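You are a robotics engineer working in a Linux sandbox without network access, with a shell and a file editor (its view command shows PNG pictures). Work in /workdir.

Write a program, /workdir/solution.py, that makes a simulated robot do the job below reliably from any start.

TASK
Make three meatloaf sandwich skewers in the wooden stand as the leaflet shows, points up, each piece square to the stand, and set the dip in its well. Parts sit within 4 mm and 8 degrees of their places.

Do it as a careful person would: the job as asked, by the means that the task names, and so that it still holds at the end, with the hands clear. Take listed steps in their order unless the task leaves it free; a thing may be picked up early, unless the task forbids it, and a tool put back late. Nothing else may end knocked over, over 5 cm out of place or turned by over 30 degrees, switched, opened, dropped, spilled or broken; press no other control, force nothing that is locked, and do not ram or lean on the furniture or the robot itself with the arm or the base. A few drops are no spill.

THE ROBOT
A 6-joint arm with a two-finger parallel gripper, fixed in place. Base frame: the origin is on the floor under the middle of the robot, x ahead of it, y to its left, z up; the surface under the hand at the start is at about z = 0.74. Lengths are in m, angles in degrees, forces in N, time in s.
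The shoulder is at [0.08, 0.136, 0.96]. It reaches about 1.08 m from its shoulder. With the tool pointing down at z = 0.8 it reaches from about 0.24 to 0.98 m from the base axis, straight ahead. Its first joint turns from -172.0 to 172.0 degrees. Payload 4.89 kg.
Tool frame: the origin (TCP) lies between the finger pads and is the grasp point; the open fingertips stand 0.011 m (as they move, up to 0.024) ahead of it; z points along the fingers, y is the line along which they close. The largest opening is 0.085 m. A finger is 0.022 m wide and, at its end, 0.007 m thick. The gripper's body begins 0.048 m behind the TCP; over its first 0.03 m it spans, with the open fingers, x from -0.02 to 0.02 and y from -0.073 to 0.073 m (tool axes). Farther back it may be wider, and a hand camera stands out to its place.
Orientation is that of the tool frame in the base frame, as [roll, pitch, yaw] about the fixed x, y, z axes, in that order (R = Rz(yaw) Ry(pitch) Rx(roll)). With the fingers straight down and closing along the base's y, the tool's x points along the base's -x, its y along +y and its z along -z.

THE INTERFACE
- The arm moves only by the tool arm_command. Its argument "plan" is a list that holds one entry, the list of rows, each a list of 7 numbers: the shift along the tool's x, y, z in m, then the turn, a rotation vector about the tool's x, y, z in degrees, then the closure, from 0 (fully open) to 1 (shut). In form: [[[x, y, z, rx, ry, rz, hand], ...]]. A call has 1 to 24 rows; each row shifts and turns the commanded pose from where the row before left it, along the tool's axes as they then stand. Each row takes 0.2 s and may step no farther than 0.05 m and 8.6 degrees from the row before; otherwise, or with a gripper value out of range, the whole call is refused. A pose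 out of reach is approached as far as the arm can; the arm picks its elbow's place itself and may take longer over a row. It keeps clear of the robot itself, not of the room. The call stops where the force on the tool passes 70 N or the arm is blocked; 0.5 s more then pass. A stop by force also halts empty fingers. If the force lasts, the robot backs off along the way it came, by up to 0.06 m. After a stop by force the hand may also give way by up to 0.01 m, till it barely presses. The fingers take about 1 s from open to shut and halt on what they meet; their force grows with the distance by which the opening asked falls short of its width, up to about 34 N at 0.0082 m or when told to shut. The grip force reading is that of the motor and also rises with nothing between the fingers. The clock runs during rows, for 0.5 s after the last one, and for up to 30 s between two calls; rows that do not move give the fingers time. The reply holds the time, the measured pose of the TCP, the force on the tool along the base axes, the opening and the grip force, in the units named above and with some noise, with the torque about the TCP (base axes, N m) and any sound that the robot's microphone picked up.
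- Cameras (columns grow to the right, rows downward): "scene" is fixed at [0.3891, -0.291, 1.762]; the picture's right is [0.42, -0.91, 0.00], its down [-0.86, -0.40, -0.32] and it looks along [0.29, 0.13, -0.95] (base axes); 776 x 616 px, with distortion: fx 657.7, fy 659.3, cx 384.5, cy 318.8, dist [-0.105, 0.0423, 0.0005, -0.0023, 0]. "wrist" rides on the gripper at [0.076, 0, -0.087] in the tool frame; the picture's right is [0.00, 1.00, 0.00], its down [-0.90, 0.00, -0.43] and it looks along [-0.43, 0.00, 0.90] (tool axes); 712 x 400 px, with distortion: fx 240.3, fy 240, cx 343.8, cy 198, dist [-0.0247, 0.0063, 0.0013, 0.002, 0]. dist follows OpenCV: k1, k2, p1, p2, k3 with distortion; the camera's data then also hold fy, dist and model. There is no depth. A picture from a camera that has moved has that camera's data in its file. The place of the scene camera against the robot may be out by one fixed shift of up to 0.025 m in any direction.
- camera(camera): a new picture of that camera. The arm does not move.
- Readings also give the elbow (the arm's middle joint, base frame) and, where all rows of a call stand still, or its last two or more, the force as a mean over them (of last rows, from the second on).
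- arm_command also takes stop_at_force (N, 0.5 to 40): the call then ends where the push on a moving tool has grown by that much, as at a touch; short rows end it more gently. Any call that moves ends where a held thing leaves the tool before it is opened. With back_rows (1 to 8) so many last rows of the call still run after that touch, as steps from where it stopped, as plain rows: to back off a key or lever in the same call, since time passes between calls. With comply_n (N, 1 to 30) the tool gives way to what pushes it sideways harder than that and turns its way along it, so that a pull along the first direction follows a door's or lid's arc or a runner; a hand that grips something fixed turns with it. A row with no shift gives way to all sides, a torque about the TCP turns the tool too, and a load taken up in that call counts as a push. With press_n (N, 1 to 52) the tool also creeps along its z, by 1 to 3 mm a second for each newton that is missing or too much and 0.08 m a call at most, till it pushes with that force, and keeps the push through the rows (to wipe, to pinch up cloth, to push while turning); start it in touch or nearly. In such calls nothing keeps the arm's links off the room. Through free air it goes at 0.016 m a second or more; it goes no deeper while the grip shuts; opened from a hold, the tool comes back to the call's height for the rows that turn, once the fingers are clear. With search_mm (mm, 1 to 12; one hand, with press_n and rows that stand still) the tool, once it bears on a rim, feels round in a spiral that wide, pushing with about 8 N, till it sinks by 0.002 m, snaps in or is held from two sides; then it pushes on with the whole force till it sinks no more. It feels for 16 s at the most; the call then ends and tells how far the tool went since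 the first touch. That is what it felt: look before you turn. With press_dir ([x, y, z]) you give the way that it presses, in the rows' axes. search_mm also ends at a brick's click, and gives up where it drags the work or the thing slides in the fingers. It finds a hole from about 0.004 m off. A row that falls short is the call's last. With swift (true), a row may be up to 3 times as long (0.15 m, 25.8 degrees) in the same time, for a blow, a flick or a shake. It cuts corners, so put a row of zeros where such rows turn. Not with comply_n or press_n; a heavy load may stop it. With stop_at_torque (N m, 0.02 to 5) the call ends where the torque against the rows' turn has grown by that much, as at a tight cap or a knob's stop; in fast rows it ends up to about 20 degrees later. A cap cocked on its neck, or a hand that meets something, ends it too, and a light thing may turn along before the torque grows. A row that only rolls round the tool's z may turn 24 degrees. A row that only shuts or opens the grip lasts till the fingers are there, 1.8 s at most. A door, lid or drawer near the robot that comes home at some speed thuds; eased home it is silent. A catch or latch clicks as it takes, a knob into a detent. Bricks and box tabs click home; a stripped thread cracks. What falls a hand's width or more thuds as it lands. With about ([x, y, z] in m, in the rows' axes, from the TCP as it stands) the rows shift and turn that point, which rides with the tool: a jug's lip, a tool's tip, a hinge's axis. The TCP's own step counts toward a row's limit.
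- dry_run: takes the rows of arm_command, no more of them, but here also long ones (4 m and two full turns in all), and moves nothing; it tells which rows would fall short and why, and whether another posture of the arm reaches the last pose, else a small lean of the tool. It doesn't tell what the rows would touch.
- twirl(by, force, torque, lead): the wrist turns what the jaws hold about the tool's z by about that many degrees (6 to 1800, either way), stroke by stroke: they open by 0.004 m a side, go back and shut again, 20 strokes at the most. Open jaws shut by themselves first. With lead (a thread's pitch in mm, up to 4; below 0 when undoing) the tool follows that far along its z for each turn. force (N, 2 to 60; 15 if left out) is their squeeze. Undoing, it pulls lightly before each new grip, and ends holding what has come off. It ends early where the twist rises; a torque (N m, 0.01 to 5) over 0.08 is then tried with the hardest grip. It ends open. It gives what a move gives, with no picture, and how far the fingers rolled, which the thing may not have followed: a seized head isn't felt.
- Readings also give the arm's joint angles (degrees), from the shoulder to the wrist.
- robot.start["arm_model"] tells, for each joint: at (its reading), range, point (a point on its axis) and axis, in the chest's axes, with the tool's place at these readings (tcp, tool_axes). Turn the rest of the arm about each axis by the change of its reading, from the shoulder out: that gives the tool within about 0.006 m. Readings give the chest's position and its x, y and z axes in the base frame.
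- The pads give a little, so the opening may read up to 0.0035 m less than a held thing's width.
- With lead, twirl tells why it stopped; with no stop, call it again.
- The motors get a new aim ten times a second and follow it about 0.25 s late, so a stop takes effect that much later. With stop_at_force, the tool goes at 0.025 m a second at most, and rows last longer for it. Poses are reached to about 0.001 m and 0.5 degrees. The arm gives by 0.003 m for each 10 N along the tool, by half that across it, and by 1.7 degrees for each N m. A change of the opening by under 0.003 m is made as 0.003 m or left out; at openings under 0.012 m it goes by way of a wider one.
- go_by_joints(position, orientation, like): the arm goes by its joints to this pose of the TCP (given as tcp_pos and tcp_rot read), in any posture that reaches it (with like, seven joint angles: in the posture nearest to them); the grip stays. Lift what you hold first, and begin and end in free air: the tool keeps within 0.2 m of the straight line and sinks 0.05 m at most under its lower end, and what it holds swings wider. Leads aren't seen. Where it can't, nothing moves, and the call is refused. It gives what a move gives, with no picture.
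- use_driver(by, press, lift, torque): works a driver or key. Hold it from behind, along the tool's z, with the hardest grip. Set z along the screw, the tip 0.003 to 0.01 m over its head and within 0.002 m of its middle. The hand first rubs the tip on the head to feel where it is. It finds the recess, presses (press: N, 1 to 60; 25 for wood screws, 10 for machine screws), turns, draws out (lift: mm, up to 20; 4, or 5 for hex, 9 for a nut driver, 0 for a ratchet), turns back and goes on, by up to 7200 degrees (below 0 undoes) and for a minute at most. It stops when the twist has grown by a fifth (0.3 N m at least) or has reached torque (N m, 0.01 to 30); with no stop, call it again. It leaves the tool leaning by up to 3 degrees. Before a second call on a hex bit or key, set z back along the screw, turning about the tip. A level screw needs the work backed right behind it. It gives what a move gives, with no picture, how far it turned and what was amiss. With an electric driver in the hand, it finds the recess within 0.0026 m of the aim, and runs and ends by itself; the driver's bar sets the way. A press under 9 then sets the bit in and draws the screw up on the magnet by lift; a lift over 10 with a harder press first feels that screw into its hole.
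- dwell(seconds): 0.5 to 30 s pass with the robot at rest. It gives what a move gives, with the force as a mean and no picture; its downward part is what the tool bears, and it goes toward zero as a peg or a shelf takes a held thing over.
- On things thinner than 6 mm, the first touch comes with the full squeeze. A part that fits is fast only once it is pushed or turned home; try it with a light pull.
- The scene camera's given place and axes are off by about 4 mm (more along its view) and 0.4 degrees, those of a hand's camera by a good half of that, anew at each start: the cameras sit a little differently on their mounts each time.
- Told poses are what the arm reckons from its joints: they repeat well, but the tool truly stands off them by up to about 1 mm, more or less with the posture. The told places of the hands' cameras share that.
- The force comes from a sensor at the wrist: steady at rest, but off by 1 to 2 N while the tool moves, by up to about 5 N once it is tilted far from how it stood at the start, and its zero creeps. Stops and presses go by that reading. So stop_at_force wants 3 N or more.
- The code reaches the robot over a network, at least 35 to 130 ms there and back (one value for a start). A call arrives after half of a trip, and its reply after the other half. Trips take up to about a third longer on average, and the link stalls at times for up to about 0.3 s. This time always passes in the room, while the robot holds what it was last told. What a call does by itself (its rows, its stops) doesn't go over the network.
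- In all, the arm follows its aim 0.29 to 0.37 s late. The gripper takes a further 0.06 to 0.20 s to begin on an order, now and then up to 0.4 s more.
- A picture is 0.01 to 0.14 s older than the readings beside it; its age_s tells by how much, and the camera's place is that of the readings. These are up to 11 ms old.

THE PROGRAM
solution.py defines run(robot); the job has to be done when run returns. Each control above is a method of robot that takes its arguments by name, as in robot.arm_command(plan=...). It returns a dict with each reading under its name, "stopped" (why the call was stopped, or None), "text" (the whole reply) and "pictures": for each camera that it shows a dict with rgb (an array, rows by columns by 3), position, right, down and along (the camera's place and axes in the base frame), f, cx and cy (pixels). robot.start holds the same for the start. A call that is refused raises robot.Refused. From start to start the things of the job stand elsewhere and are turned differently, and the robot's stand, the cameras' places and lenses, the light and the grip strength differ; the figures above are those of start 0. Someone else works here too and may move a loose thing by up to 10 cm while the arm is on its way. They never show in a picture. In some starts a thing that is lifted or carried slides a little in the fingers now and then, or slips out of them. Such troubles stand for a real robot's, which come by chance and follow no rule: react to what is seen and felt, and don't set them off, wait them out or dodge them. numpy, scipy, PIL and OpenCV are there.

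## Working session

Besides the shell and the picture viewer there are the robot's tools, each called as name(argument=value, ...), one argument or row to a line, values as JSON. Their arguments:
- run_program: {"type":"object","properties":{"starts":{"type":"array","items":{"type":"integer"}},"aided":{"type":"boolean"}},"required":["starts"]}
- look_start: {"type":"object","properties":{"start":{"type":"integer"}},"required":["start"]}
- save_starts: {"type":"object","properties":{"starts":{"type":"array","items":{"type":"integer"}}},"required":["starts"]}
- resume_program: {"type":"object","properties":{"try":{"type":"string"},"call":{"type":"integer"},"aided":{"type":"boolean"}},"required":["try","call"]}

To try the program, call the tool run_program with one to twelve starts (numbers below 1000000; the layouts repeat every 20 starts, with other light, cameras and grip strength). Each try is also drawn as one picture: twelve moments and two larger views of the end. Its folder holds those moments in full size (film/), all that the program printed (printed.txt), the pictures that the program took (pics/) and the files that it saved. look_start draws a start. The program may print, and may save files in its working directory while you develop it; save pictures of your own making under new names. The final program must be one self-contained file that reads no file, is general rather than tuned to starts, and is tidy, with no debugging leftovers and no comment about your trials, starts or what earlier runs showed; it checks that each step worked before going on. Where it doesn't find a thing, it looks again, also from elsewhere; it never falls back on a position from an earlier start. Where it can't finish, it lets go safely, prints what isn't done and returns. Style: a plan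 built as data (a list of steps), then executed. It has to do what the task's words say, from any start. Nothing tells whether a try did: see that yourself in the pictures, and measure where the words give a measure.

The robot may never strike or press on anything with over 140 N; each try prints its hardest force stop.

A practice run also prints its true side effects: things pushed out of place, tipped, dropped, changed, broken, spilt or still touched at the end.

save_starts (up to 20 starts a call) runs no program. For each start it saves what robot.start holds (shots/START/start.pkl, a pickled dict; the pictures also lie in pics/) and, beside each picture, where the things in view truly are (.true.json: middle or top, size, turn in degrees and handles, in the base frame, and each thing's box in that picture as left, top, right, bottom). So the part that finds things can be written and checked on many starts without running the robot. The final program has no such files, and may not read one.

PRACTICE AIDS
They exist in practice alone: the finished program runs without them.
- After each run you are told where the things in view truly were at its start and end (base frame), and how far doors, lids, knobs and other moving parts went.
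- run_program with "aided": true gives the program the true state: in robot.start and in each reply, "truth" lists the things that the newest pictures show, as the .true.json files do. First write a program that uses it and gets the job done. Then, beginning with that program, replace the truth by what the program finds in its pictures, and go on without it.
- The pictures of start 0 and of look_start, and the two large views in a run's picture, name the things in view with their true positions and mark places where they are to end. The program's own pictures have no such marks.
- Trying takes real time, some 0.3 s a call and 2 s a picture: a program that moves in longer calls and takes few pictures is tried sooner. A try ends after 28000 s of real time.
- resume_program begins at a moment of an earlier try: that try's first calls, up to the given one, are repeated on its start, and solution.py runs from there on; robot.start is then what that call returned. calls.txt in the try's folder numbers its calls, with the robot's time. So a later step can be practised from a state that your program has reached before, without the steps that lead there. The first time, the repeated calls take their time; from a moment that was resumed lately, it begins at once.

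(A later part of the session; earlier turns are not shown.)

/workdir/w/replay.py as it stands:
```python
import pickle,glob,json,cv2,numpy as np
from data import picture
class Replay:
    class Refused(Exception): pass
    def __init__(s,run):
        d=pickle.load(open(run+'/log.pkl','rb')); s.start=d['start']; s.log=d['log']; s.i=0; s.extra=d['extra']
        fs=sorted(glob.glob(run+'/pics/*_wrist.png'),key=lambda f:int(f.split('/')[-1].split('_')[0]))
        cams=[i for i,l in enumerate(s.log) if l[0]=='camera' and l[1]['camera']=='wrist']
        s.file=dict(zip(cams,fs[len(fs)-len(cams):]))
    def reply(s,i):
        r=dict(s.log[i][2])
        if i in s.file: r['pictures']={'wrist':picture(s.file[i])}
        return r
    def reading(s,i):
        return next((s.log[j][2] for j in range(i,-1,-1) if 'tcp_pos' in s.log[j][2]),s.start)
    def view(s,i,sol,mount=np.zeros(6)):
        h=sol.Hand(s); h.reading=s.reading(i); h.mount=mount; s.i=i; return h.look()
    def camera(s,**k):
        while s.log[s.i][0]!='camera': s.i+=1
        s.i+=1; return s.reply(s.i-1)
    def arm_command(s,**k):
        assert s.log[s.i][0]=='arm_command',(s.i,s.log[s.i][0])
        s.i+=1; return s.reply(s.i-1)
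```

```bash
cd /workdir && f=$(grep -l "tomato rel" runs/*/printed.txt); echo $f; for x in $f; do cut -c1-190 $x | head -18; done; head -c 1500 w/t_deca.py; grep -h -A7 "grip tomato 42.7" runs/*/full.txt | grep -E "grip tomato|load tomato|: " | cut -c1-130 | head -30
```

```text
runs/012_start43/printed.txt
tomato rel 0 ov 7.3:  [44.0] 44.8/1.0 44.8/1.1 44.8/1.3 44.8/1.4  [43.2] 42.4/2.3 42.0/1.9 42.0/1.7 42.0/2.2  [42.4] 42.4/0.0 43.2/1.4 43.2/1.0 43.2/2.2 dyaw 0.0
tomato rel 9 ov 7.3:  [44.0] 44.0/0.6 44.0/0.9 44.0/1.4 44.0/1.2  [43.2] 43.2/0.8 43.2/1.1 43.6/1.2 43.2/0.8  [42.4] 42.8/0.9 42.8/0.7 42.8/0.7 42.8/1.2 dyaw 1.0
tomato rel 18 ov 7.3:  [44.0] 44.4/0.1 44.4/1.0 44.8/1.0 44.8/0.9  [43.2] 49.2/1.3 44.0/1.2 43.6/0.8 43.6/0.4  [42.4] 43.2/0.9 43.2/1.0 43.2/1.1 43.2/1.3 dyaw 0.0
tomato rel 27 ov 7.3:  [44.0] 44.4/1.2 44.4/0.8 44.4/1.6 44.4/1.1  [43.2] 43.6/1.1 43.6/0.4 43.6/1.2 43.6/1.2  [42.4] 42.8/1.1 42.8/0.4 42.8/1.3 43.2/1.1 dyaw -1.0
tomato rel 0 ov 4.5:  [44.0] 44.0/0.2 44.0/0.2 44.0/0.0 44.0/0.0  [43.2] 43.2/1.4 43.6/1.6 43.6/2.0 43.6/1.6  [42.4] 43.2/1.7 43.2/2.0 42.8/1.3 43.2/2.2 dyaw 0.0
tomato rel 18 ov 4.5:  [44.0] 44.0/1.6 44.0/1.2 44.0/1.0 44.0/0.9  [43.2] 43.2/1.2 43.6/0.9 43.6/0.9 43.6/1.0  [42.4] 42.8/1.2 42.8/1.6 42.8/1.1 42.8/1.5 dyaw 0.0
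tomato rel 0 ov 9.0:  [44.0] 43.6/0.1 43.6/0.0 43.6/0.2 43.6/0.0  [43.2] 43.6/0.0 43.6/0.1 43.6/0.1 43.6/0.1  [42.4] 43.2/1.1 43.2/1.4 43.2/2.0 43.2/1.6 dyaw 0.0
tomato rel 18 ov 9.0:  [44.0] 44.8/1.4 44.8/1.3 44.8/0.9 44.8/0.8  [43.2] 43.6/0.2 43.6/0.8 43.6/0.9 43.6/1.3  [42.4] 42.8/0.5 42.8/1.5 42.8/0.6 42.8/1.1 dyaw 0.0
cucumber rel 0 ov 7.3:  [42.1] 42.4/1.2 42.4/1.6 42.4/1.2 42.4/1.5 dyaw 0.0
cucumber rel 9 ov 7.3:  [42.1] 43.2/3.0 43.2/3.6 43.2/3.1 43.2/3.5 dyaw 0.0
cucumber rel 18 ov 7.3:  [42.1] 43.6/4.1 43.6/3.9 43.6/4.2 43.6/4.1 dyaw 0.0
cucumber rel 27 ov 7.3:  [42.1] 43.6/2.7 43.6/2.6 43.6/2.9 43.6/2.9 dyaw 0.0
cucumber rel 0 ov 4.5:  [42.1] 42.8/1.6 42.8/1.1 42.8/1.7 42.8/2.3 dyaw 0.0
cucumber rel 18 ov 4.5:  [42.1] 44.4/0.0 42.8/3.7 42.8/3.6 42.8/3.4 dyaw 0.0
cucumber rel 0 ov 9.0:  [42.1] 42.4/0.1 42.4/0.0 42.4/0.0 42.4/0.1 dyaw 0.0
cucumber rel 18 ov 9.0:  [42.1] 42.4/0.1 42.8/0.6 42.8/0.4 42.8/0.8 dyaw 0.0
import sys,numpy as np,cv2,re,glob,pickle,os
sys.path.insert(0,'w')
import sol
from replay import Replay
np.set_printoptions(precision=2,suppress=True,linewidth=170)
ims=[]
for r in sorted(glob.glob('runs/011_*')):
    R=Replay(r); txt=open(r+'/full.txt').read()
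    m=re.search(r'stand \[(.*?)\] (\S+) \[(.*?)\] \[(.*?)\]',txt); f=lambda s:np.array(s.split(),float)
    mount=np.r_[f(m[3])/1e3,np.radians(f(m[4]))]
    for name in ('tomato','cucumber'):
      m=re.search(r'(\d+) take %s \[(.*?)\]'%name,txt)
      if not m: continue
      i=max(j for j in R.file if j<int(m[1])); P=f(m[2])
      v=R.view(i,sol,mount); t=[t for t in R.log[i][2]['truth'] if name in t['name']][0]
      g=sol.plane_grid(P,(0.03,0.03),0.00025); im=v.colours(g).clip(0,255).astype(np.uint8)[:,:,::-1].copy()
      for k in range(10):
          a=np.radians(t['yaw']+36*k); cv2.circle(im,(int(120+4*26*np.sin(a)),int(120+4*26*np.cos(a))),2,(255,0,0),-1)
      ims.append(im)
while len(ims)%4: ims.append(ims[0]*0)
cv2.imwrite('w/a.png',np.vstack([np.hstack(ims[k:k+4]) for k in range(0,len(ims),4)]))
   . 931 grip tomato 42.7 0.0429 1.2 [-0.2, -0.6, 0.6]
   . 933 stopped stopped in row 2: the held thing left the tool; the commande [-0.1, -0.9, 0.2] [ 0.6832 -0.4135  0.7777] 0.0421 2
   . 933 grip tomato 41.5 0.0421 2.5 [-0.1, -0.9, 0.2]
   . 935 grip tomato 40.8 0.0416 1.8 [0.3, -0.5, 1.0]
   . 937 grip tomato 39.8 0.0397 2.8 [-0.4, -0.1, 0.6]
thread tomato on skewer 1 as layer 3: the fingers did not close on the tomato
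   . 1016 grip tomato 42.7 0.0432 1.2 [-0.3, -0.2, 0.1]
   . 1018 stopped stopped in row 2: the held thing left the tool; the commande [-0.3, 0.0, -0.3] [ 0.6828 -0.4138  0.7762] 0.0421 
   . 1018 grip tomato 41.5 0.0421 0.1 [-0.3, 0.0, -0.3]
   . 1020 grip tomato 40.0 0.0413 2.4 [-0.5, 0.2, 0.2]
thread tomato on skewer 1 as layer 3: the fingers did not close on the tomato
   . 1100 grip tomato 42.7 0.0432 1.2 [-1.3, -0.7, -0.3]
   . 1102 grip tomato 41.5 0.0424 2.2 [-1.2, -0.7, 0.1]
   . 1104 grip tomato 40.7 0.0413 1.4 [-0.5, -0.3, 0.8]
   . 1106 grip tomato 39.6 0.0392 2.1 [-0.5, -0.6, 0.1]
thread tomato on skewer 1 as layer 3: the fingers did not close on the tomato
   . 1186 grip tomato 42.7 0.0432 0.6 [-0.3, -0.7, -1.2]
   . 1188 grip tomato 41.3 0.0421 2.3 [-0.5, 0.0, -0.8]
   . 1190 grip tomato 40.5 0.0413 1.8 [-0.4, -0.6, -0.3]
   . 1192 grip tomato 39.6 0.04 1.7 [-0.5, -0.4, 0.1]
thread tomato on skewer 1 as layer 3: the fingers did not close on the tomato
   . 1272 grip tomato 42.7 0.0432 0.6 [-0.7, 0.2, -0.5]
   . 1274 grip tomato 41.3 0.0421 2.2 [-0.7, 0.4, 0.1]
   . 1276 stopped stopped in row 2: the held thing left the tool; the commande [-0.7, -0.7, -0.6] [ 0.683  -0.4143  0.7761] 0.0451
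   . 1276 grip tomato 40.5 0.0451 1.7 [-0.7, -0.7, -0.6]
thread tomato on skewer 1 as layer 3: the fingers did not close on the tomato
   . 1356 grip tomato 42.7 0.0432 2.0 [-0.2, 0.0, -0.7]
   . 1358 grip tomato 41.8 0.0429 1.3 [-0.4, 0.2, -0.1]
   . 1360 grip tomato 40.7 0.0413 2.0 [-0.3, 0.4, 0.4]
   . 1362 grip tomato 39.8 0.0392 1.8 [-0.7, 0.1, 0.4]
```

```bash
cd /workdir && ls src w && wc -l src/*.py && cat w/build.sh && cat w/dev.py | head -80
```

```text
src:
a_head.py
b_view.py
c_stand.py
d_things.py
d_tstray.py
e_hand.py
f_job.py
g_plan.py

w:
a.png
b.png
base.py
build.sh
c51.pkl
cal.pkl
d_tstray_old.py
data.py
dev.py
ed.py
exp1.py
exp2.py
exp3.py
exp4.py
exp5.py
false.pkl
feat.pkl
geo.py
hues.pkl
leaf0.png
m0.png
m1.png
m2.png
m3.png
m4.png
mk_stray.py
mont.py
replay.py
show.py
sol.py
sol_old.py
src_v1
src_v2
src_v3
src_v4
stats.py
stray.pkl
t1.py
t_008.py
t_cal.py
t_close.py
t_close2.py
t_cover.py
t_deca.py
t_depth.py
t_dot.py
t_err.py
t_false.py
t_feat.py
t_grasp.py
t_grips.py
t_held.py
t_hue.py
t_hues.py
t_miss.py
t_pairs.py
t_point.py
t_point2.py
t_pot63.py
t_reach.py
t_sec.py
t_shaft.py
t_skew.py
t_slide.py
t_stand1.py
t_stray.py
t_stray2.py
t_survey.py
t_things.py
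t_why.py
track.py
v.png
   169 src/a_head.py
   139 src/b_view.py
   237 src/c_stand.py
   277 src/d_things.py
   139 src/d_tstray.py
   278 src/e_hand.py
   719 src/f_job.py
    54 src/g_plan.py
  2012 total
cd /workdir; cat src/[a-z]_*.py > w/sol.py; cat w/sol.py w/dev.py > solution.py; python3 -c "import solution"; rm -rf __pycache__

# ---- development harness
import pickle as _pk, time as _tm, traceback as _tb
np.set_printoptions(precision=4, suppress=True, linewidth=200)
_LOG=[]
def dbg(*a): print('   .',len(_LOG),*a)
class _Rec:
    def __init__(s,r): s._r=r; s.start=r.start; s.Refused=r.Refused
    def __getattr__(s,n):
        f=getattr(s._r,n)
        def g(**k):
            r=f(**k); _LOG.append((n,k,{a:b for a,b in r.items() if a!='pictures'})); return r
        return g
def _save(robot,extra=None):
    _pk.dump(dict(start={a:b for a,b in robot.start.items() if a!='pictures'},log=_LOG,extra=extra),open('log.pkl','wb'))
_run=run
_print=print
def run(robot):
    import io,builtins
    global print
    f=open('full.txt','w')
    def print(*a):
        _print(*a,file=f); f.flush()
        if not str(a[0]).startswith('   .'): _print(len(_LOG),*a)
    try: _run(_Rec(robot))
    except Exception: print(_tb.format_exc())
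    finally: _save(robot)
```

```bash
cd /workdir && cat src/a_head.py src/b_view.py src/c_stand.py
```

```text
"""Make three meatloaf sandwich skewers in the wooden stand and set the dip in its well.

The job is the list PLAN near the end of the file; run() works through it.  Every place
comes from the hand camera, whose mounting is first calibrated on the holes of the stand.
Lengths are in metres, forces in newtons and angles in degrees.
"""
from dataclasses import dataclass
from functools import lru_cache
from itertools import product
from typing import Callable

import cv2
import numpy as np
from scipy import ndimage, optimize
from scipy.spatial.transform import Rotation


# --------------------------------------------------------------------------- the parts

@dataclass(frozen=True)
class Kind:
    """A sort of loose part."""
    name: str
    width: float
    height: float
    is_round: bool
    count: int
    grips: tuple            # openings for a hold that leaves no dent, the lightest first
    hues: tuple = ()        # of its face in glare and in shade, as log(red / green), log(blue / green)
    slant: float = 7.0      # largest slant in the fingers with which it can be put in its place

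    @property
    def size(self):
        return np.array([self.width, self.width, self.height])


TOAST = Kind("toast", 0.046, 0.014, False, 6, (0.0433, 0.0423), ((0.11, -0.34), (0.38, -0.64)))
MEATLOAF = Kind("meatloaf", 0.045, 0.016, False, 3, (0.0423, 0.0415), ((0.20, -0.12), (0.42, -0.36)))
CHEESE = Kind("cheese", 0.047, 0.010, False, 1, (0.0449, 0.0441), ((0.18, -0.80), (0.26, -1.60)))
TOMATO = Kind("tomato", 0.046, 0.010, True, 1, (0.0441,), ((0.55, -0.12), (1.20, -0.54)))
CUCUMBER = Kind("cucumber", 0.044, 0.010, True, 1, (0.0420,), ((-0.07, -0.30), (-0.14, -0.55)))
DIP = Kind("dip", 0.0446, 0.038, True, 1, (0.0425,))
SKEWER = Kind("skewer", 0.0042, 0.105, True, 3, (0.0,), slant=52.0)
FOODS = (TOAST, MEATLOAF, CHEESE, TOMATO, CUCUMBER)

TABLE_Z = 0.74                      # first guess only; heights are measured from the stand
BOARD_THICKNESS = 0.012
BOARD_HUE = np.array([-0.13, 0.06])
BOARD_MARGIN = 0.22                 # what lies farther from the board is not part of the job
FOOD_HOLE = 0.007
DIP_RIM = 0.0208                    # radius of the middle of the pot's rim
SKEWER_POINT = 0.008
SKEWER_LEAN = 0.045                 # largest slope that the play of a hole allows
STAND_SIZE = np.array([0.084, 0.300, 0.024])
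STAND_HOLE = 0.005
STAND_HOLE_DEPTH = 0.020
STAND_HOLES = (0.112, 0.040, -0.032)    # along the stand from its middle, as on the leaflet
STAND_WELL = -0.108
WELL_RADIUS = 0.0233
WELL_DEPTH = 0.020
RACK_SIZE = np.array([0.024, 0.126, 0.020])
RACK_PITCH = 0.045

UP = np.array([0.0, 0.0, 1.0])


def dbg(*a): pass #DBG


class Trouble(Exception):
    """A step could not be done."""


# --------------------------------------------------------------------------- geometry

def turn(axis, degrees):
    return Rotation.from_euler(axis, degrees, degrees=True).as_matrix()


def tipped(lean):
    """The rotation by a horizontal rotation vector, in radians."""
    return Rotation.from_rotvec([lean[0], lean[1], 0.0]).as_matrix()


def pointing_down(yaw, pitch=0.0):
    """Tool axes with the fingers down; at yaw 0 the camera is on the robot's side."""
    return turn("z", yaw) @ turn("y", 180.0 + pitch)


def wrap(degrees, period=360.0):
    return (degrees + period / 2) % period - period / 2


def unit(vector):
    return vector / np.linalg.norm(vector, axis=-1, keepdims=True)


def at_height(point, z):
    return np.array([point[0], point[1], z])


def flat_distance(a, b):
    return float(np.hypot(a[0] - b[0], a[1] - b[1]))


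def circle(radius, count=24):
    angles = np.arange(count) * 2 * np.pi / count
    return radius * np.column_stack([np.cos(angles), np.sin(angles), np.zeros(count)])


def plane_grid(middle, half, step):
    """Points of a level rectangle; rows run along x and columns along y."""
    xs, ys = (np.arange(-round(h / step), round(h / step) + 1) * step for h in half)
    return np.stack(np.broadcast_arrays(xs[:, None], ys[None, :], 0.0), -1) + middle


@dataclass(eq=False)
class Block:
    """A box or an upright cylinder, placed by the middle of its top face."""
    top: np.ndarray
    axes: np.ndarray
    size: np.ndarray
    is_round: bool = False
    kind: Kind = None

    @classmethod
    def of(cls, kind, top, axes=None):
        return cls(np.array(top, float), np.eye(3) if axes is None else axes, kind.size, kind.is_round, kind)

    @property
    def middle(self):
        return self.top - self.axes[:, 2] * self.size[2] / 2

    @property
    def yaw(self):
        return float(np.degrees(np.arctan2(self.axes[1, 0], self.axes[0, 0])))

    @property
    def tilt(self):
        return float(np.degrees(np.arccos(np.clip(self.axes[2, 2], -1, 1))))

    def point(self, x=0.0, y=0.0, z=0.0):
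        return self.top + self.axes @ [x, y, z]

    def local(self, points):
        return (points - self.top) @ self.axes

    def surface(self, spacing=0.006):
        """Points on the block's sides."""
        ring = circle(1.0, 32)
        ring /= 1.0 if self.is_round else np.abs(ring).max(1, keepdims=True)
        depths = np.linspace(0, self.size[2], 2 + int(self.size[2] / spacing))
        return self.top + (ring * self.size / 2 - depths[:, None, None] * UP).reshape(-1, 3) @ self.axes.T

    def beside(self, points):
        """Signed distance of points from the block's outline, in the plane of its top."""
        local = self.local(points)[..., :2]
        if self.is_round:
            return np.linalg.norm(local, axis=-1) - self.size[0] / 2
        out = np.abs(local) - self.size[:2] / 2
        return np.linalg.norm(np.maximum(out, 0), axis=-1) + np.minimum(out.max(-1), 0)

    def distance(self, points):
        """Signed distance of points from the block."""
        side = self.beside(points)
        over = np.abs(self.local(points)[..., 2] + self.size[2] / 2) - self.size[2] / 2
        return np.hypot(np.maximum(side, 0), np.maximum(over, 0)) + np.minimum(np.maximum(side, over), 0)


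# --------------------------------------------------------------------------- pictures

class View:
    """A picture of the hand camera with its geometry and a correction of its mounting."""

    def __init__(self, picture, mount=np.zeros(6), hand=()):
        self.rgb = np.asarray(picture["rgb"], np.float32)
        told = np.column_stack([picture[name] for name in ("right", "down", "along")])
        self.told_axes = Rotation.from_matrix(told).as_matrix()
        self.told_position = np.array(picture["position"], float)
        self.focal = np.array([picture["f"], picture.get("fy", picture["f"])])
        self.principal = np.array([picture["cx"], picture["cy"]])
        self.dist = np.array(picture.get("dist", np.zeros(5)), float)
        self.remount(mount)
        self.clear = np.ones(self.rgb.shape[:2], np.float32)
        self.screens = ()           # level blocks that hide what lies lower behind them
        for corners in hand:
            self.cover(corners)

    def remount(self, mount):
        self.position = self.told_position + self.told_axes @ mount[:3]
        self.axes = self.told_axes @ Rotation.from_rotvec(mount[3:]).as_matrix()

    def cover(self, corners):
        """Mark what a convex body hides."""
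        hull = cv2.convexHull(np.round(self.pixels(corners)).astype(np.int32))
        cv2.fillConvexPoly(self.clear, hull, 0.0)
        cv2.polylines(self.clear, [hull], True, 0.0, 7)

    def pixels(self, points):
        local = (points - self.position) @ self.axes
        x, y = (np.clip(local[..., i] / np.maximum(local[..., 2], 1e-3), -2.5, 2.5) for i in (0, 1))
        k1, k2, p1, p2, k3 = self.dist
        r2 = x * x + y * y
        radial = 1 + r2 * (k1 + r2 * (k2 + r2 * k3))
        bent = np.stack([x * radial + 2 * p1 * x * y + p2 * (r2 + 2 * x * x),
                         y * radial + p1 * (r2 + 2 * y * y) + 2 * p2 * x * y], -1)
        return bent * self.focal + self.principal

    def ray(self, pixel):
        matrix = np.array([[self.focal[0], 0, self.principal[0]], [0, self.focal[1], self.principal[1]], [0, 0, 1]])
        ideal = cv2.undistortPoints(np.array([[pixel]], float), matrix, self.dist)[0, 0]
        return unit(self.axes @ [*ideal, 1.0])

    def slide(self, point, anchor, normal=UP):
        """Where the line of sight through a point meets the plane through an anchor."""
        sight = point - self.position
        return self.position + sight * ((anchor - self.position) @ normal / (sight @ normal))[..., None]

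    def _sample(self, image, points, border):
        pixels = self.pixels(points).astype(np.float32)
        table = pixels.reshape(len(pixels), -1, 2)
        values = cv2.remap(image, table, None, cv2.INTER_LINEAR, borderMode=border)
        return values.reshape(pixels.shape[:-1] + image.shape[2:])

    def colours(self, points):
        return self._sample(self.rgb, points, cv2.BORDER_REPLICATE)

    def sees(self, points):
        seen = self._sample(self.clear, points, cv2.BORDER_CONSTANT) > 0.99
        for block in self.screens:
            seen &= (points[..., 2] > block.top[2] - 0.002) | (block.beside(self.slide(points, block.top)) > 0.002)
        return seen


def hue_of(colours):
    logs = np.log(colours + 4.0)
    return np.stack([logs[..., 0] - logs[..., 1], logs[..., 2] - logs[..., 1]], -1)


def blueness(colours):
    """From 0 on wood and food to 1 on the board."""
    ratio = (colours[..., 2] + 4.0) / (colours[..., 0] + 4.0)
    return np.clip((ratio - 0.75) / 0.2, 0, 1)


def peaks(score, floor, reach):
    """Indices of the local maxima above a floor, the highest first."""
    found = np.argwhere((score == ndimage.maximum_filter(score, reach)) & (score > floor))
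    return [tuple(index) for index in sorted(found, key=lambda index: -score[tuple(index)])]


def ring_extreme(image, radius, pick, count=12):
    """For each cell, the least or greatest value on a ring of cells round it."""
    shifts = np.round(circle(radius, count)[:, :2]).astype(int)
    return pick([np.roll(image, shift, (0, 1)) for shift in shifts], axis=0)


def find_dots(view, grid, diameter, floor=0.22):
    """Dark dots of about the given diameter on a level grid of points."""
    step = grid[1, 0, 0] - grid[0, 0, 0]
    light = np.log(view.colours(grid).max(-1) + 8.0)
    light = ndimage.gaussian_filter(light, 0.2 * diameter / step)
    depth = ring_extreme(light, 1.2 * diameter / step, np.min) - light
    depth *= ndimage.minimum_filter(view.sees(grid), round(3 * diameter / step), mode="constant")
    return [grid[index] for index in peaks(depth, floor, round(2 * diameter / step))]


def climb(score, start, steps, rounds=12):
    """Raise a score, which takes a stack of parameter rows, by trying steps that shrink."""
    moves = np.stack(np.meshgrid(*[(0, -1, 1)] * len(start)), -1).reshape(-1, len(start))
    best, steps = np.array(start, float), np.array(steps, float)
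    for _ in range(rounds):
        values = score(best + moves * steps)
        best = best + moves[values.argmax()] * steps
        if values.argmax() == 0:
            steps = steps / 2
    return best, float(values.max())


def centre_dot(view, point, diameter, axes=np.eye(3), reach=0.0025):
    """The exact middle of the dark dot within reach of a point, in the plane of the axes; None if there is none."""
    spokes = circle(1.0, 32) @ axes.T
    blur = max(0.12 * diameter, 0.9 * np.linalg.norm(point - view.position) / view.focal[0])

    def rises(shifts):
        middles = (point + shifts @ axes[:, :2].T)[:, None]
        inner, outer = (view.colours(middles + spokes * (diameter / 2 + k * blur)).max(-1) + 8.0 for k in (-1, 1))
        return (outer - inner) / (outer + inner)

    def score(shifts):
        rise = rises(shifts)
        return (rise / (np.abs(rise) + 0.4)).mean(1)

    shifts = plane_grid(np.zeros(3), (reach, reach), diameter / 14).reshape(-1, 3)[:, :2]
    shift, _ = climb(score, shifts[score(shifts).argmax()], (diameter / 28,) * 2, 6)
    middle = point + axes[:, :2] @ shift
    is_dot = np.percentile(rises(shift[None]), 20) > 0.06
    return middle if is_dot and view.sees(middle + spokes * 0.7 * diameter).all() else None


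def triangulate(sightings):
    """The point nearest to lines of sight, given as (view, point), and its largest miss."""
    across = [np.eye(3) - np.outer(*[unit(point - view.position)] * 2) for view, point in sightings]
    origins = [view.position for view, _ in sightings]
    point = np.linalg.solve(sum(across), sum(a @ o for a, o in zip(across, origins)))
    return point, max(np.linalg.norm(a @ (point - o)) for a, o in zip(across, origins))


# --------------------------------------------------------------------------- the fixed things

def find_stand(view):
    """The stand as a brown rectangle on the blue board, roughly; None if it is not in view."""
    step = 0.004
    top_z = TABLE_Z + BOARD_THICKNESS + STAND_SIZE[2]
    grid = plane_grid(at_height(view.position, top_z), (0.6, 0.6), step)
    seen = view.sees(grid)
    blue = np.where(seen, blueness(view.colours(grid)), 0.5).astype(np.float32)
    patch = plane_grid(np.zeros(3), (0.19, 0.19), step)
    best, stand = 0.6, None
    for yaw in range(-90, 90, 2):
        block = Block(np.zeros(3), turn("z", yaw), STAND_SIZE)
        beside = block.beside(patch)
        inside, band = beside < -0.004, (beside > 0.006) & (beside < 0.022)
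        score = cv2.filter2D(blue, -1, (band / band.sum() - inside / inside.sum()).astype(np.float32))
        index = np.unravel_index(score.argmax(), score.shape)
        if score[index] > best:
            best, stand = score[index], Block(grid[index], block.axes, STAND_SIZE)
    return stand


def stand_holes(stand):
    return np.array([stand.point(y=y) for y in STAND_HOLES])


def stand_from_holes(holes):
    along = unit(at_height(holes[0] - holes[-1], 0.0))
    axes = np.column_stack([np.cross(along, UP), along, UP])
    return Block(holes.mean(0) - along * np.mean(STAND_HOLES), axes, STAND_SIZE)


def orient_stand(view, rough):
    """The stand placed by its three holes, which also tell the end with the well; None if not seen."""
    dots = find_dots(view, plane_grid(rough.top, (0.17, 0.17), 0.001), STAND_HOLE, floor=0.12)
    best, stand = 0.002, None
    for flip in (0, 180):
        guess = stand_holes(Block(rough.top, rough.axes @ turn("z", flip), STAND_SIZE))
        near = [[dot for dot in dots if flat_distance(dot, hole) < 0.014] for hole in guess]
        for holes in (np.array([a, b, c]) for a in near[0] for b in near[1] for c in near[2]):
            miss = np.linalg.norm(holes[0] + holes[2] - 2 * holes[1]) / 2
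            if miss < best:
                best, stand = miss, stand_from_holes(holes)
    return stand


def calibrate(views, stand):
    """Fit the camera's mounting and the stand's place to the holes as seen in several views."""
    marks = list(stand_holes(stand))
    sizes = [STAND_HOLE] * 3
    for sighting in spot_foods(views[0], stand.top[2] - STAND_SIZE[2]):
        if 0.02 < stand.beside(sighting.point) < 0.15:
            marks.append(sighting.point)
            sizes.append(FOOD_HOLE)
    seen = []
    for view in views:
        for index, (mark, size) in enumerate(zip(marks, sizes)):
            dots = find_dots(view, plane_grid(mark, (0.022, 0.022), 0.001), size)
            dot = centre_dot(view, dots[0], size) if dots else None
            if dot is not None and unit(view.position - dot)[2] > 0.5:
                seen.append((view, index, view.pixels(dot)))
    if min(sum(index == hole for _, index, _ in seen) for hole in range(3)) < 3:
        return None

    def unpack(x):
        placed = Block(x[6:9], turn("z", np.degrees(x[9])), STAND_SIZE)
        return x[:6], placed, np.vstack([stand_holes(placed), x[10:].reshape(-1, 3)])

    def misses(x):
        mount, _, points = unpack(x)
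        for view in views:
            view.remount(mount)
        in_pictures = [view.pixels(points[index]) - pixel for view, index, pixel in seen]
        return np.concatenate(in_pictures + [mount[:3] / 0.02, mount[3:] / 0.03, x[10:] - start[10:]])

    start = np.concatenate([np.zeros(6), stand.top, [np.radians(stand.yaw)], *marks[3:]])
    fit = optimize.least_squares(misses, start, x_scale=0.001, loss="cauchy", f_scale=0.5)
    if np.median(np.abs(misses(fit.x)[:2 * len(seen)])) > 0.6:
        return None
    return unpack(fit.x)[:2]


def find_board(views, stand):
    """The blue board, from the straight edges between blue and wood round the stand."""
    step = 0.001
    grid = plane_grid(stand.point(z=-STAND_SIZE[2]), (0.36, 0.62), 0.003)
    blue = sum(view.sees(grid) * (blueness(view.colours(grid)) - 0.5) for view in views) > 0
    labels, _ = ndimage.label(ndimage.binary_opening(blue, iterations=3))
    board = labels == 1 + np.bincount(labels.ravel(), minlength=2)[1:].argmax()
    if board.sum() * 0.003 ** 2 < 0.08:
        return None
    (x, y), size, yaw = cv2.minAreaRect(np.float32(grid[board][:, :2] * 1000))
    middle, size = np.array([x / 1000, y / 1000, grid[0, 0, 2]]), np.array(size) / 1000
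    offsets = np.arange(-0.04, 0.02, step)

    def edge(axes, axis, sign):
        lengthwise = np.linspace(-0.45, 0.45, 80)[:, None, None] * size[1 - axis] * axes[:, 1 - axis]
        points = middle + lengthwise + sign * (size[axis] / 2 + offsets[:, None]) * axes[:, axis]
        seen = np.array([view.sees(points).all(1) for view in views])
        blue = np.array([blueness(view.colours(points)) for view in views])[seen].reshape(-1, len(offsets))
        drop = -ndimage.gaussian_filter1d(blue, 1.5, axis=1, order=1).sum(0)
        return drop.max(), sign * (size[axis] / 2 + offsets[drop.argmax()])

    def sides(axes):
        return np.array([[edge(axes, axis, sign) for sign in (-1, 1)] for axis in (0, 1)])

    axes = max((turn("z", yaw + more) for more in np.arange(-3, 3.1, 0.25)), key=lambda a: sides(a)[..., 0].sum())
    limits = sides(axes)[..., 1]
    return Block(middle + axes[:, :2] @ limits.mean(1), axes, np.array([*np.ptp(limits, axis=1), BOARD_THICKNESS]))


class Clutter:
    """Whatever stands beside the board and is not a part, such as the leaflet, taken as a steep mound."""
    STEP = 0.004
    SLOPE = 0.35

    def __init__(self, views, board, things):
        self.table_z = board.top[2] - BOARD_THICKNESS
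        grid = plane_grid(at_height(board.top, self.table_z), (0.40, 0.60), self.STEP)
        self.corner = grid[0, 0, :2]
        beside = board.beside(grid)
        looks, wood = np.zeros(grid.shape[:2]), np.zeros(grid.shape[:2], bool)
        for view in views:
            seen = view.sees(grid)
            hue = hue_of(view.colours(grid))
            fringe = seen & (beside > 0.01) & (beside < 0.035)
            if fringe.sum() > 200:
                wood |= seen & (np.linalg.norm(hue - np.median(hue[fringe], 0), axis=-1) < 0.13)
                looks += seen
        other = (looks > 0) & ~ndimage.binary_opening(wood) & (beside > 0.008)
        for thing in things:
            other &= thing.beside(grid) > 0.008
        other = ndimage.binary_opening(other, iterations=2)
        self.gap = (ndimage.distance_transform_edt(~other) - ndimage.distance_transform_edt(other)) * self.STEP

    def distance(self, points):
        cells = np.moveaxis((points[..., :2] - self.corner) / self.STEP, -1, 0)
        gap = ndimage.map_coordinates(self.gap, cells, order=1, mode="nearest")
        return gap + self.SLOPE * (points[..., 2] - self.table_z)


# --------------------------------------------------------------------------- the skewers

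@dataclass
class Shaft:
    """A standing skewer: a point of its axis inside the hole, and its slope."""
    pivot: np.ndarray
    slope: np.ndarray

    def at(self, z):
        return at_height(self.pivot[:2] + self.slope * (z - self.pivot[2]), z)


def find_rack(views, stand, board):
    """The rack, from the row of three thin upright lines that stand in it; None if they are not seen."""
    step = 0.002
    reach = np.abs(stand.axes.T @ board.axes) @ board.size / 2
    grid = plane_grid(np.zeros(3), reach[:2], step) @ stand.axes.T + board.top
    total, looks = np.zeros(grid.shape[:2]), np.zeros(grid.shape[:2])
    for view in views:
        sight = (grid - view.position) * [1, 1, 0]
        aside = 0.0045 * np.cross(unit(sight + 1e-9), UP)
        ridge = []
        for height in np.linspace(RACK_SIZE[2] + 0.008, 0.085, 7):
            left, mid, right = (np.log(view.colours(grid + UP * height + k * aside) + 8.0) for k in (-1, 0, 1))
            rise = np.minimum(left - mid, right - mid).clip(0) + np.minimum(mid - left, mid - right).clip(0)
            ridge.append(np.sqrt(np.minimum(rise.max(-1), 0.4)))
        good = view.sees(grid + UP * 0.03) & view.sees(grid + UP * 0.085) & (np.linalg.norm(sight, axis=-1) > 0.08)
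        total += good * np.log(ndimage.maximum_filter(np.mean(ridge, 0), 2) + 0.05)
        looks += good
    line = (np.exp(total / np.maximum(looks, 1)) - 0.05) * (looks > 2) * (stand.beside(grid) > 0.008)
    row = np.min([ndimage.shift(line, (0, k * RACK_PITCH / step), order=1) for k in (-1, 0, 1)], axis=0)
    index = np.unravel_index(row.argmax(), row.shape)
    if row[index] < 0.2:
        return None
    dbg('rack score', row[index], [row[i] for i in peaks(row,0,15)[1:2]])
    return Block(grid[index] + UP * RACK_SIZE[2], stand.axes, RACK_SIZE)


def fit_shaft(views, pivot, low, high, play):
    """Fit the two edges of a standing skewer between two heights, its pivot within play of the given one.

    None if the views show no skewer there.
    """
    step = 0.0002
    offsets = np.arange(-75, 76) * step
    heights = np.arange(low, high, 0.0015)
    shifts = plane_grid(np.zeros(3), (play, play), 0.0004).reshape(-1, 1, 3)
    slopes = plane_grid(np.zeros(3), (SKEWER_LEAN,) * 2, 0.003).reshape(-1, 3)
    slopes = slopes[None, np.linalg.norm(slopes, axis=1) <= SKEWER_LEAN] + UP
    ends = [pivot + shifts + slopes * (z - pivot[2]) for z in (low, high)]
    share = np.linspace(0, 1, len(heights))[:, None, None]
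    lines = np.arange(len(offsets))[:, None] * (1 - share) + np.arange(len(offsets)) * share
    scores = []
    for view in views:
        ahead = unit(at_height(pivot - view.position, 0.0))
        aside = np.cross(ahead, UP)
        strip = at_height(pivot, 0.0) + heights[:, None, None] * UP + offsets[:, None] * aside
        seen = view.sees(strip)[:, 40:-40].all(1)
        if seen.mean() < 0.5:
            continue
        light = np.log(view.colours(strip) + 8.0)
        slope = ndimage.gaussian_filter(light, (1.0, 1.5, 0), order=(0, 1, 0), mode="nearest")
        edge = np.linalg.norm(slope, axis=-1) / step * 0.001
        edge = edge / (edge + 0.3)
        left, right = (ndimage.shift(edge, (0, k * SKEWER.width / 2 / step), order=1) for k in (-1, 1))
        pair = np.sqrt(left * right)
        table = np.mean([np.interp(lines[i], np.arange(len(offsets)), pair[i]) for i in np.flatnonzero(seen)], 0)
        cells = []
        for end in ends:
            sight = end - view.position
            cells.append((sight @ aside) * ((pivot - view.position) @ ahead) / (sight @ ahead) / step + 75)
        scores.append(ndimage.map_coordinates(table, cells, order=1) - np.median(table))
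    if len(scores) < 2:
        return None
    score = np.mean(scores, 0)
    i, j = np.unravel_index(score.argmax(), score.shape)
    dbg('shaft', shifts[i, 0, :2] * 1000, np.degrees(slopes[0, j, :2]), np.array([s[i,j] for s in scores]), np.array([s.max() for s in scores]))
    contrast = np.median([one[i, j] for one in scores])
    return Shaft(pivot + shifts[i, 0], slopes[0, j, :2]) if contrast > 0.12 else None


def sight_point(view, skewer):
    """How far down its axis a view puts a held skewer's point, a dark wedge between the fingers; None if it does not show."""
    slides = np.arange(-0.004, 0.048, 0.00025)
    tips = skewer.top + np.stack(np.broadcast_arrays(0.0, np.linspace(-0.0008, 0.0008, 5), -slides[:, None]), -1) @ skewer.axes.T

    def light(across, depths):
        spots = np.array([(0.0, across, -depth) for depth in depths]) @ skewer.axes.T
        return np.log(view.colours(tips[:, :, None] + spots).max(-1) + 8.0).mean(-1)

    ground = np.min([light(across, (-0.002, -0.0013, -0.0006)) for across in np.linspace(-0.0012, 0.0012, 7)], axis=0)
    wedge = (ground - light(0.0, (0.0015, 0.0022, 0.003, 0.004))).max(1)
    sight_point.wedge = wedge #DBG
    return float(slides[wedge.argmax()]) if wedge.max() > 0.2 else None
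```

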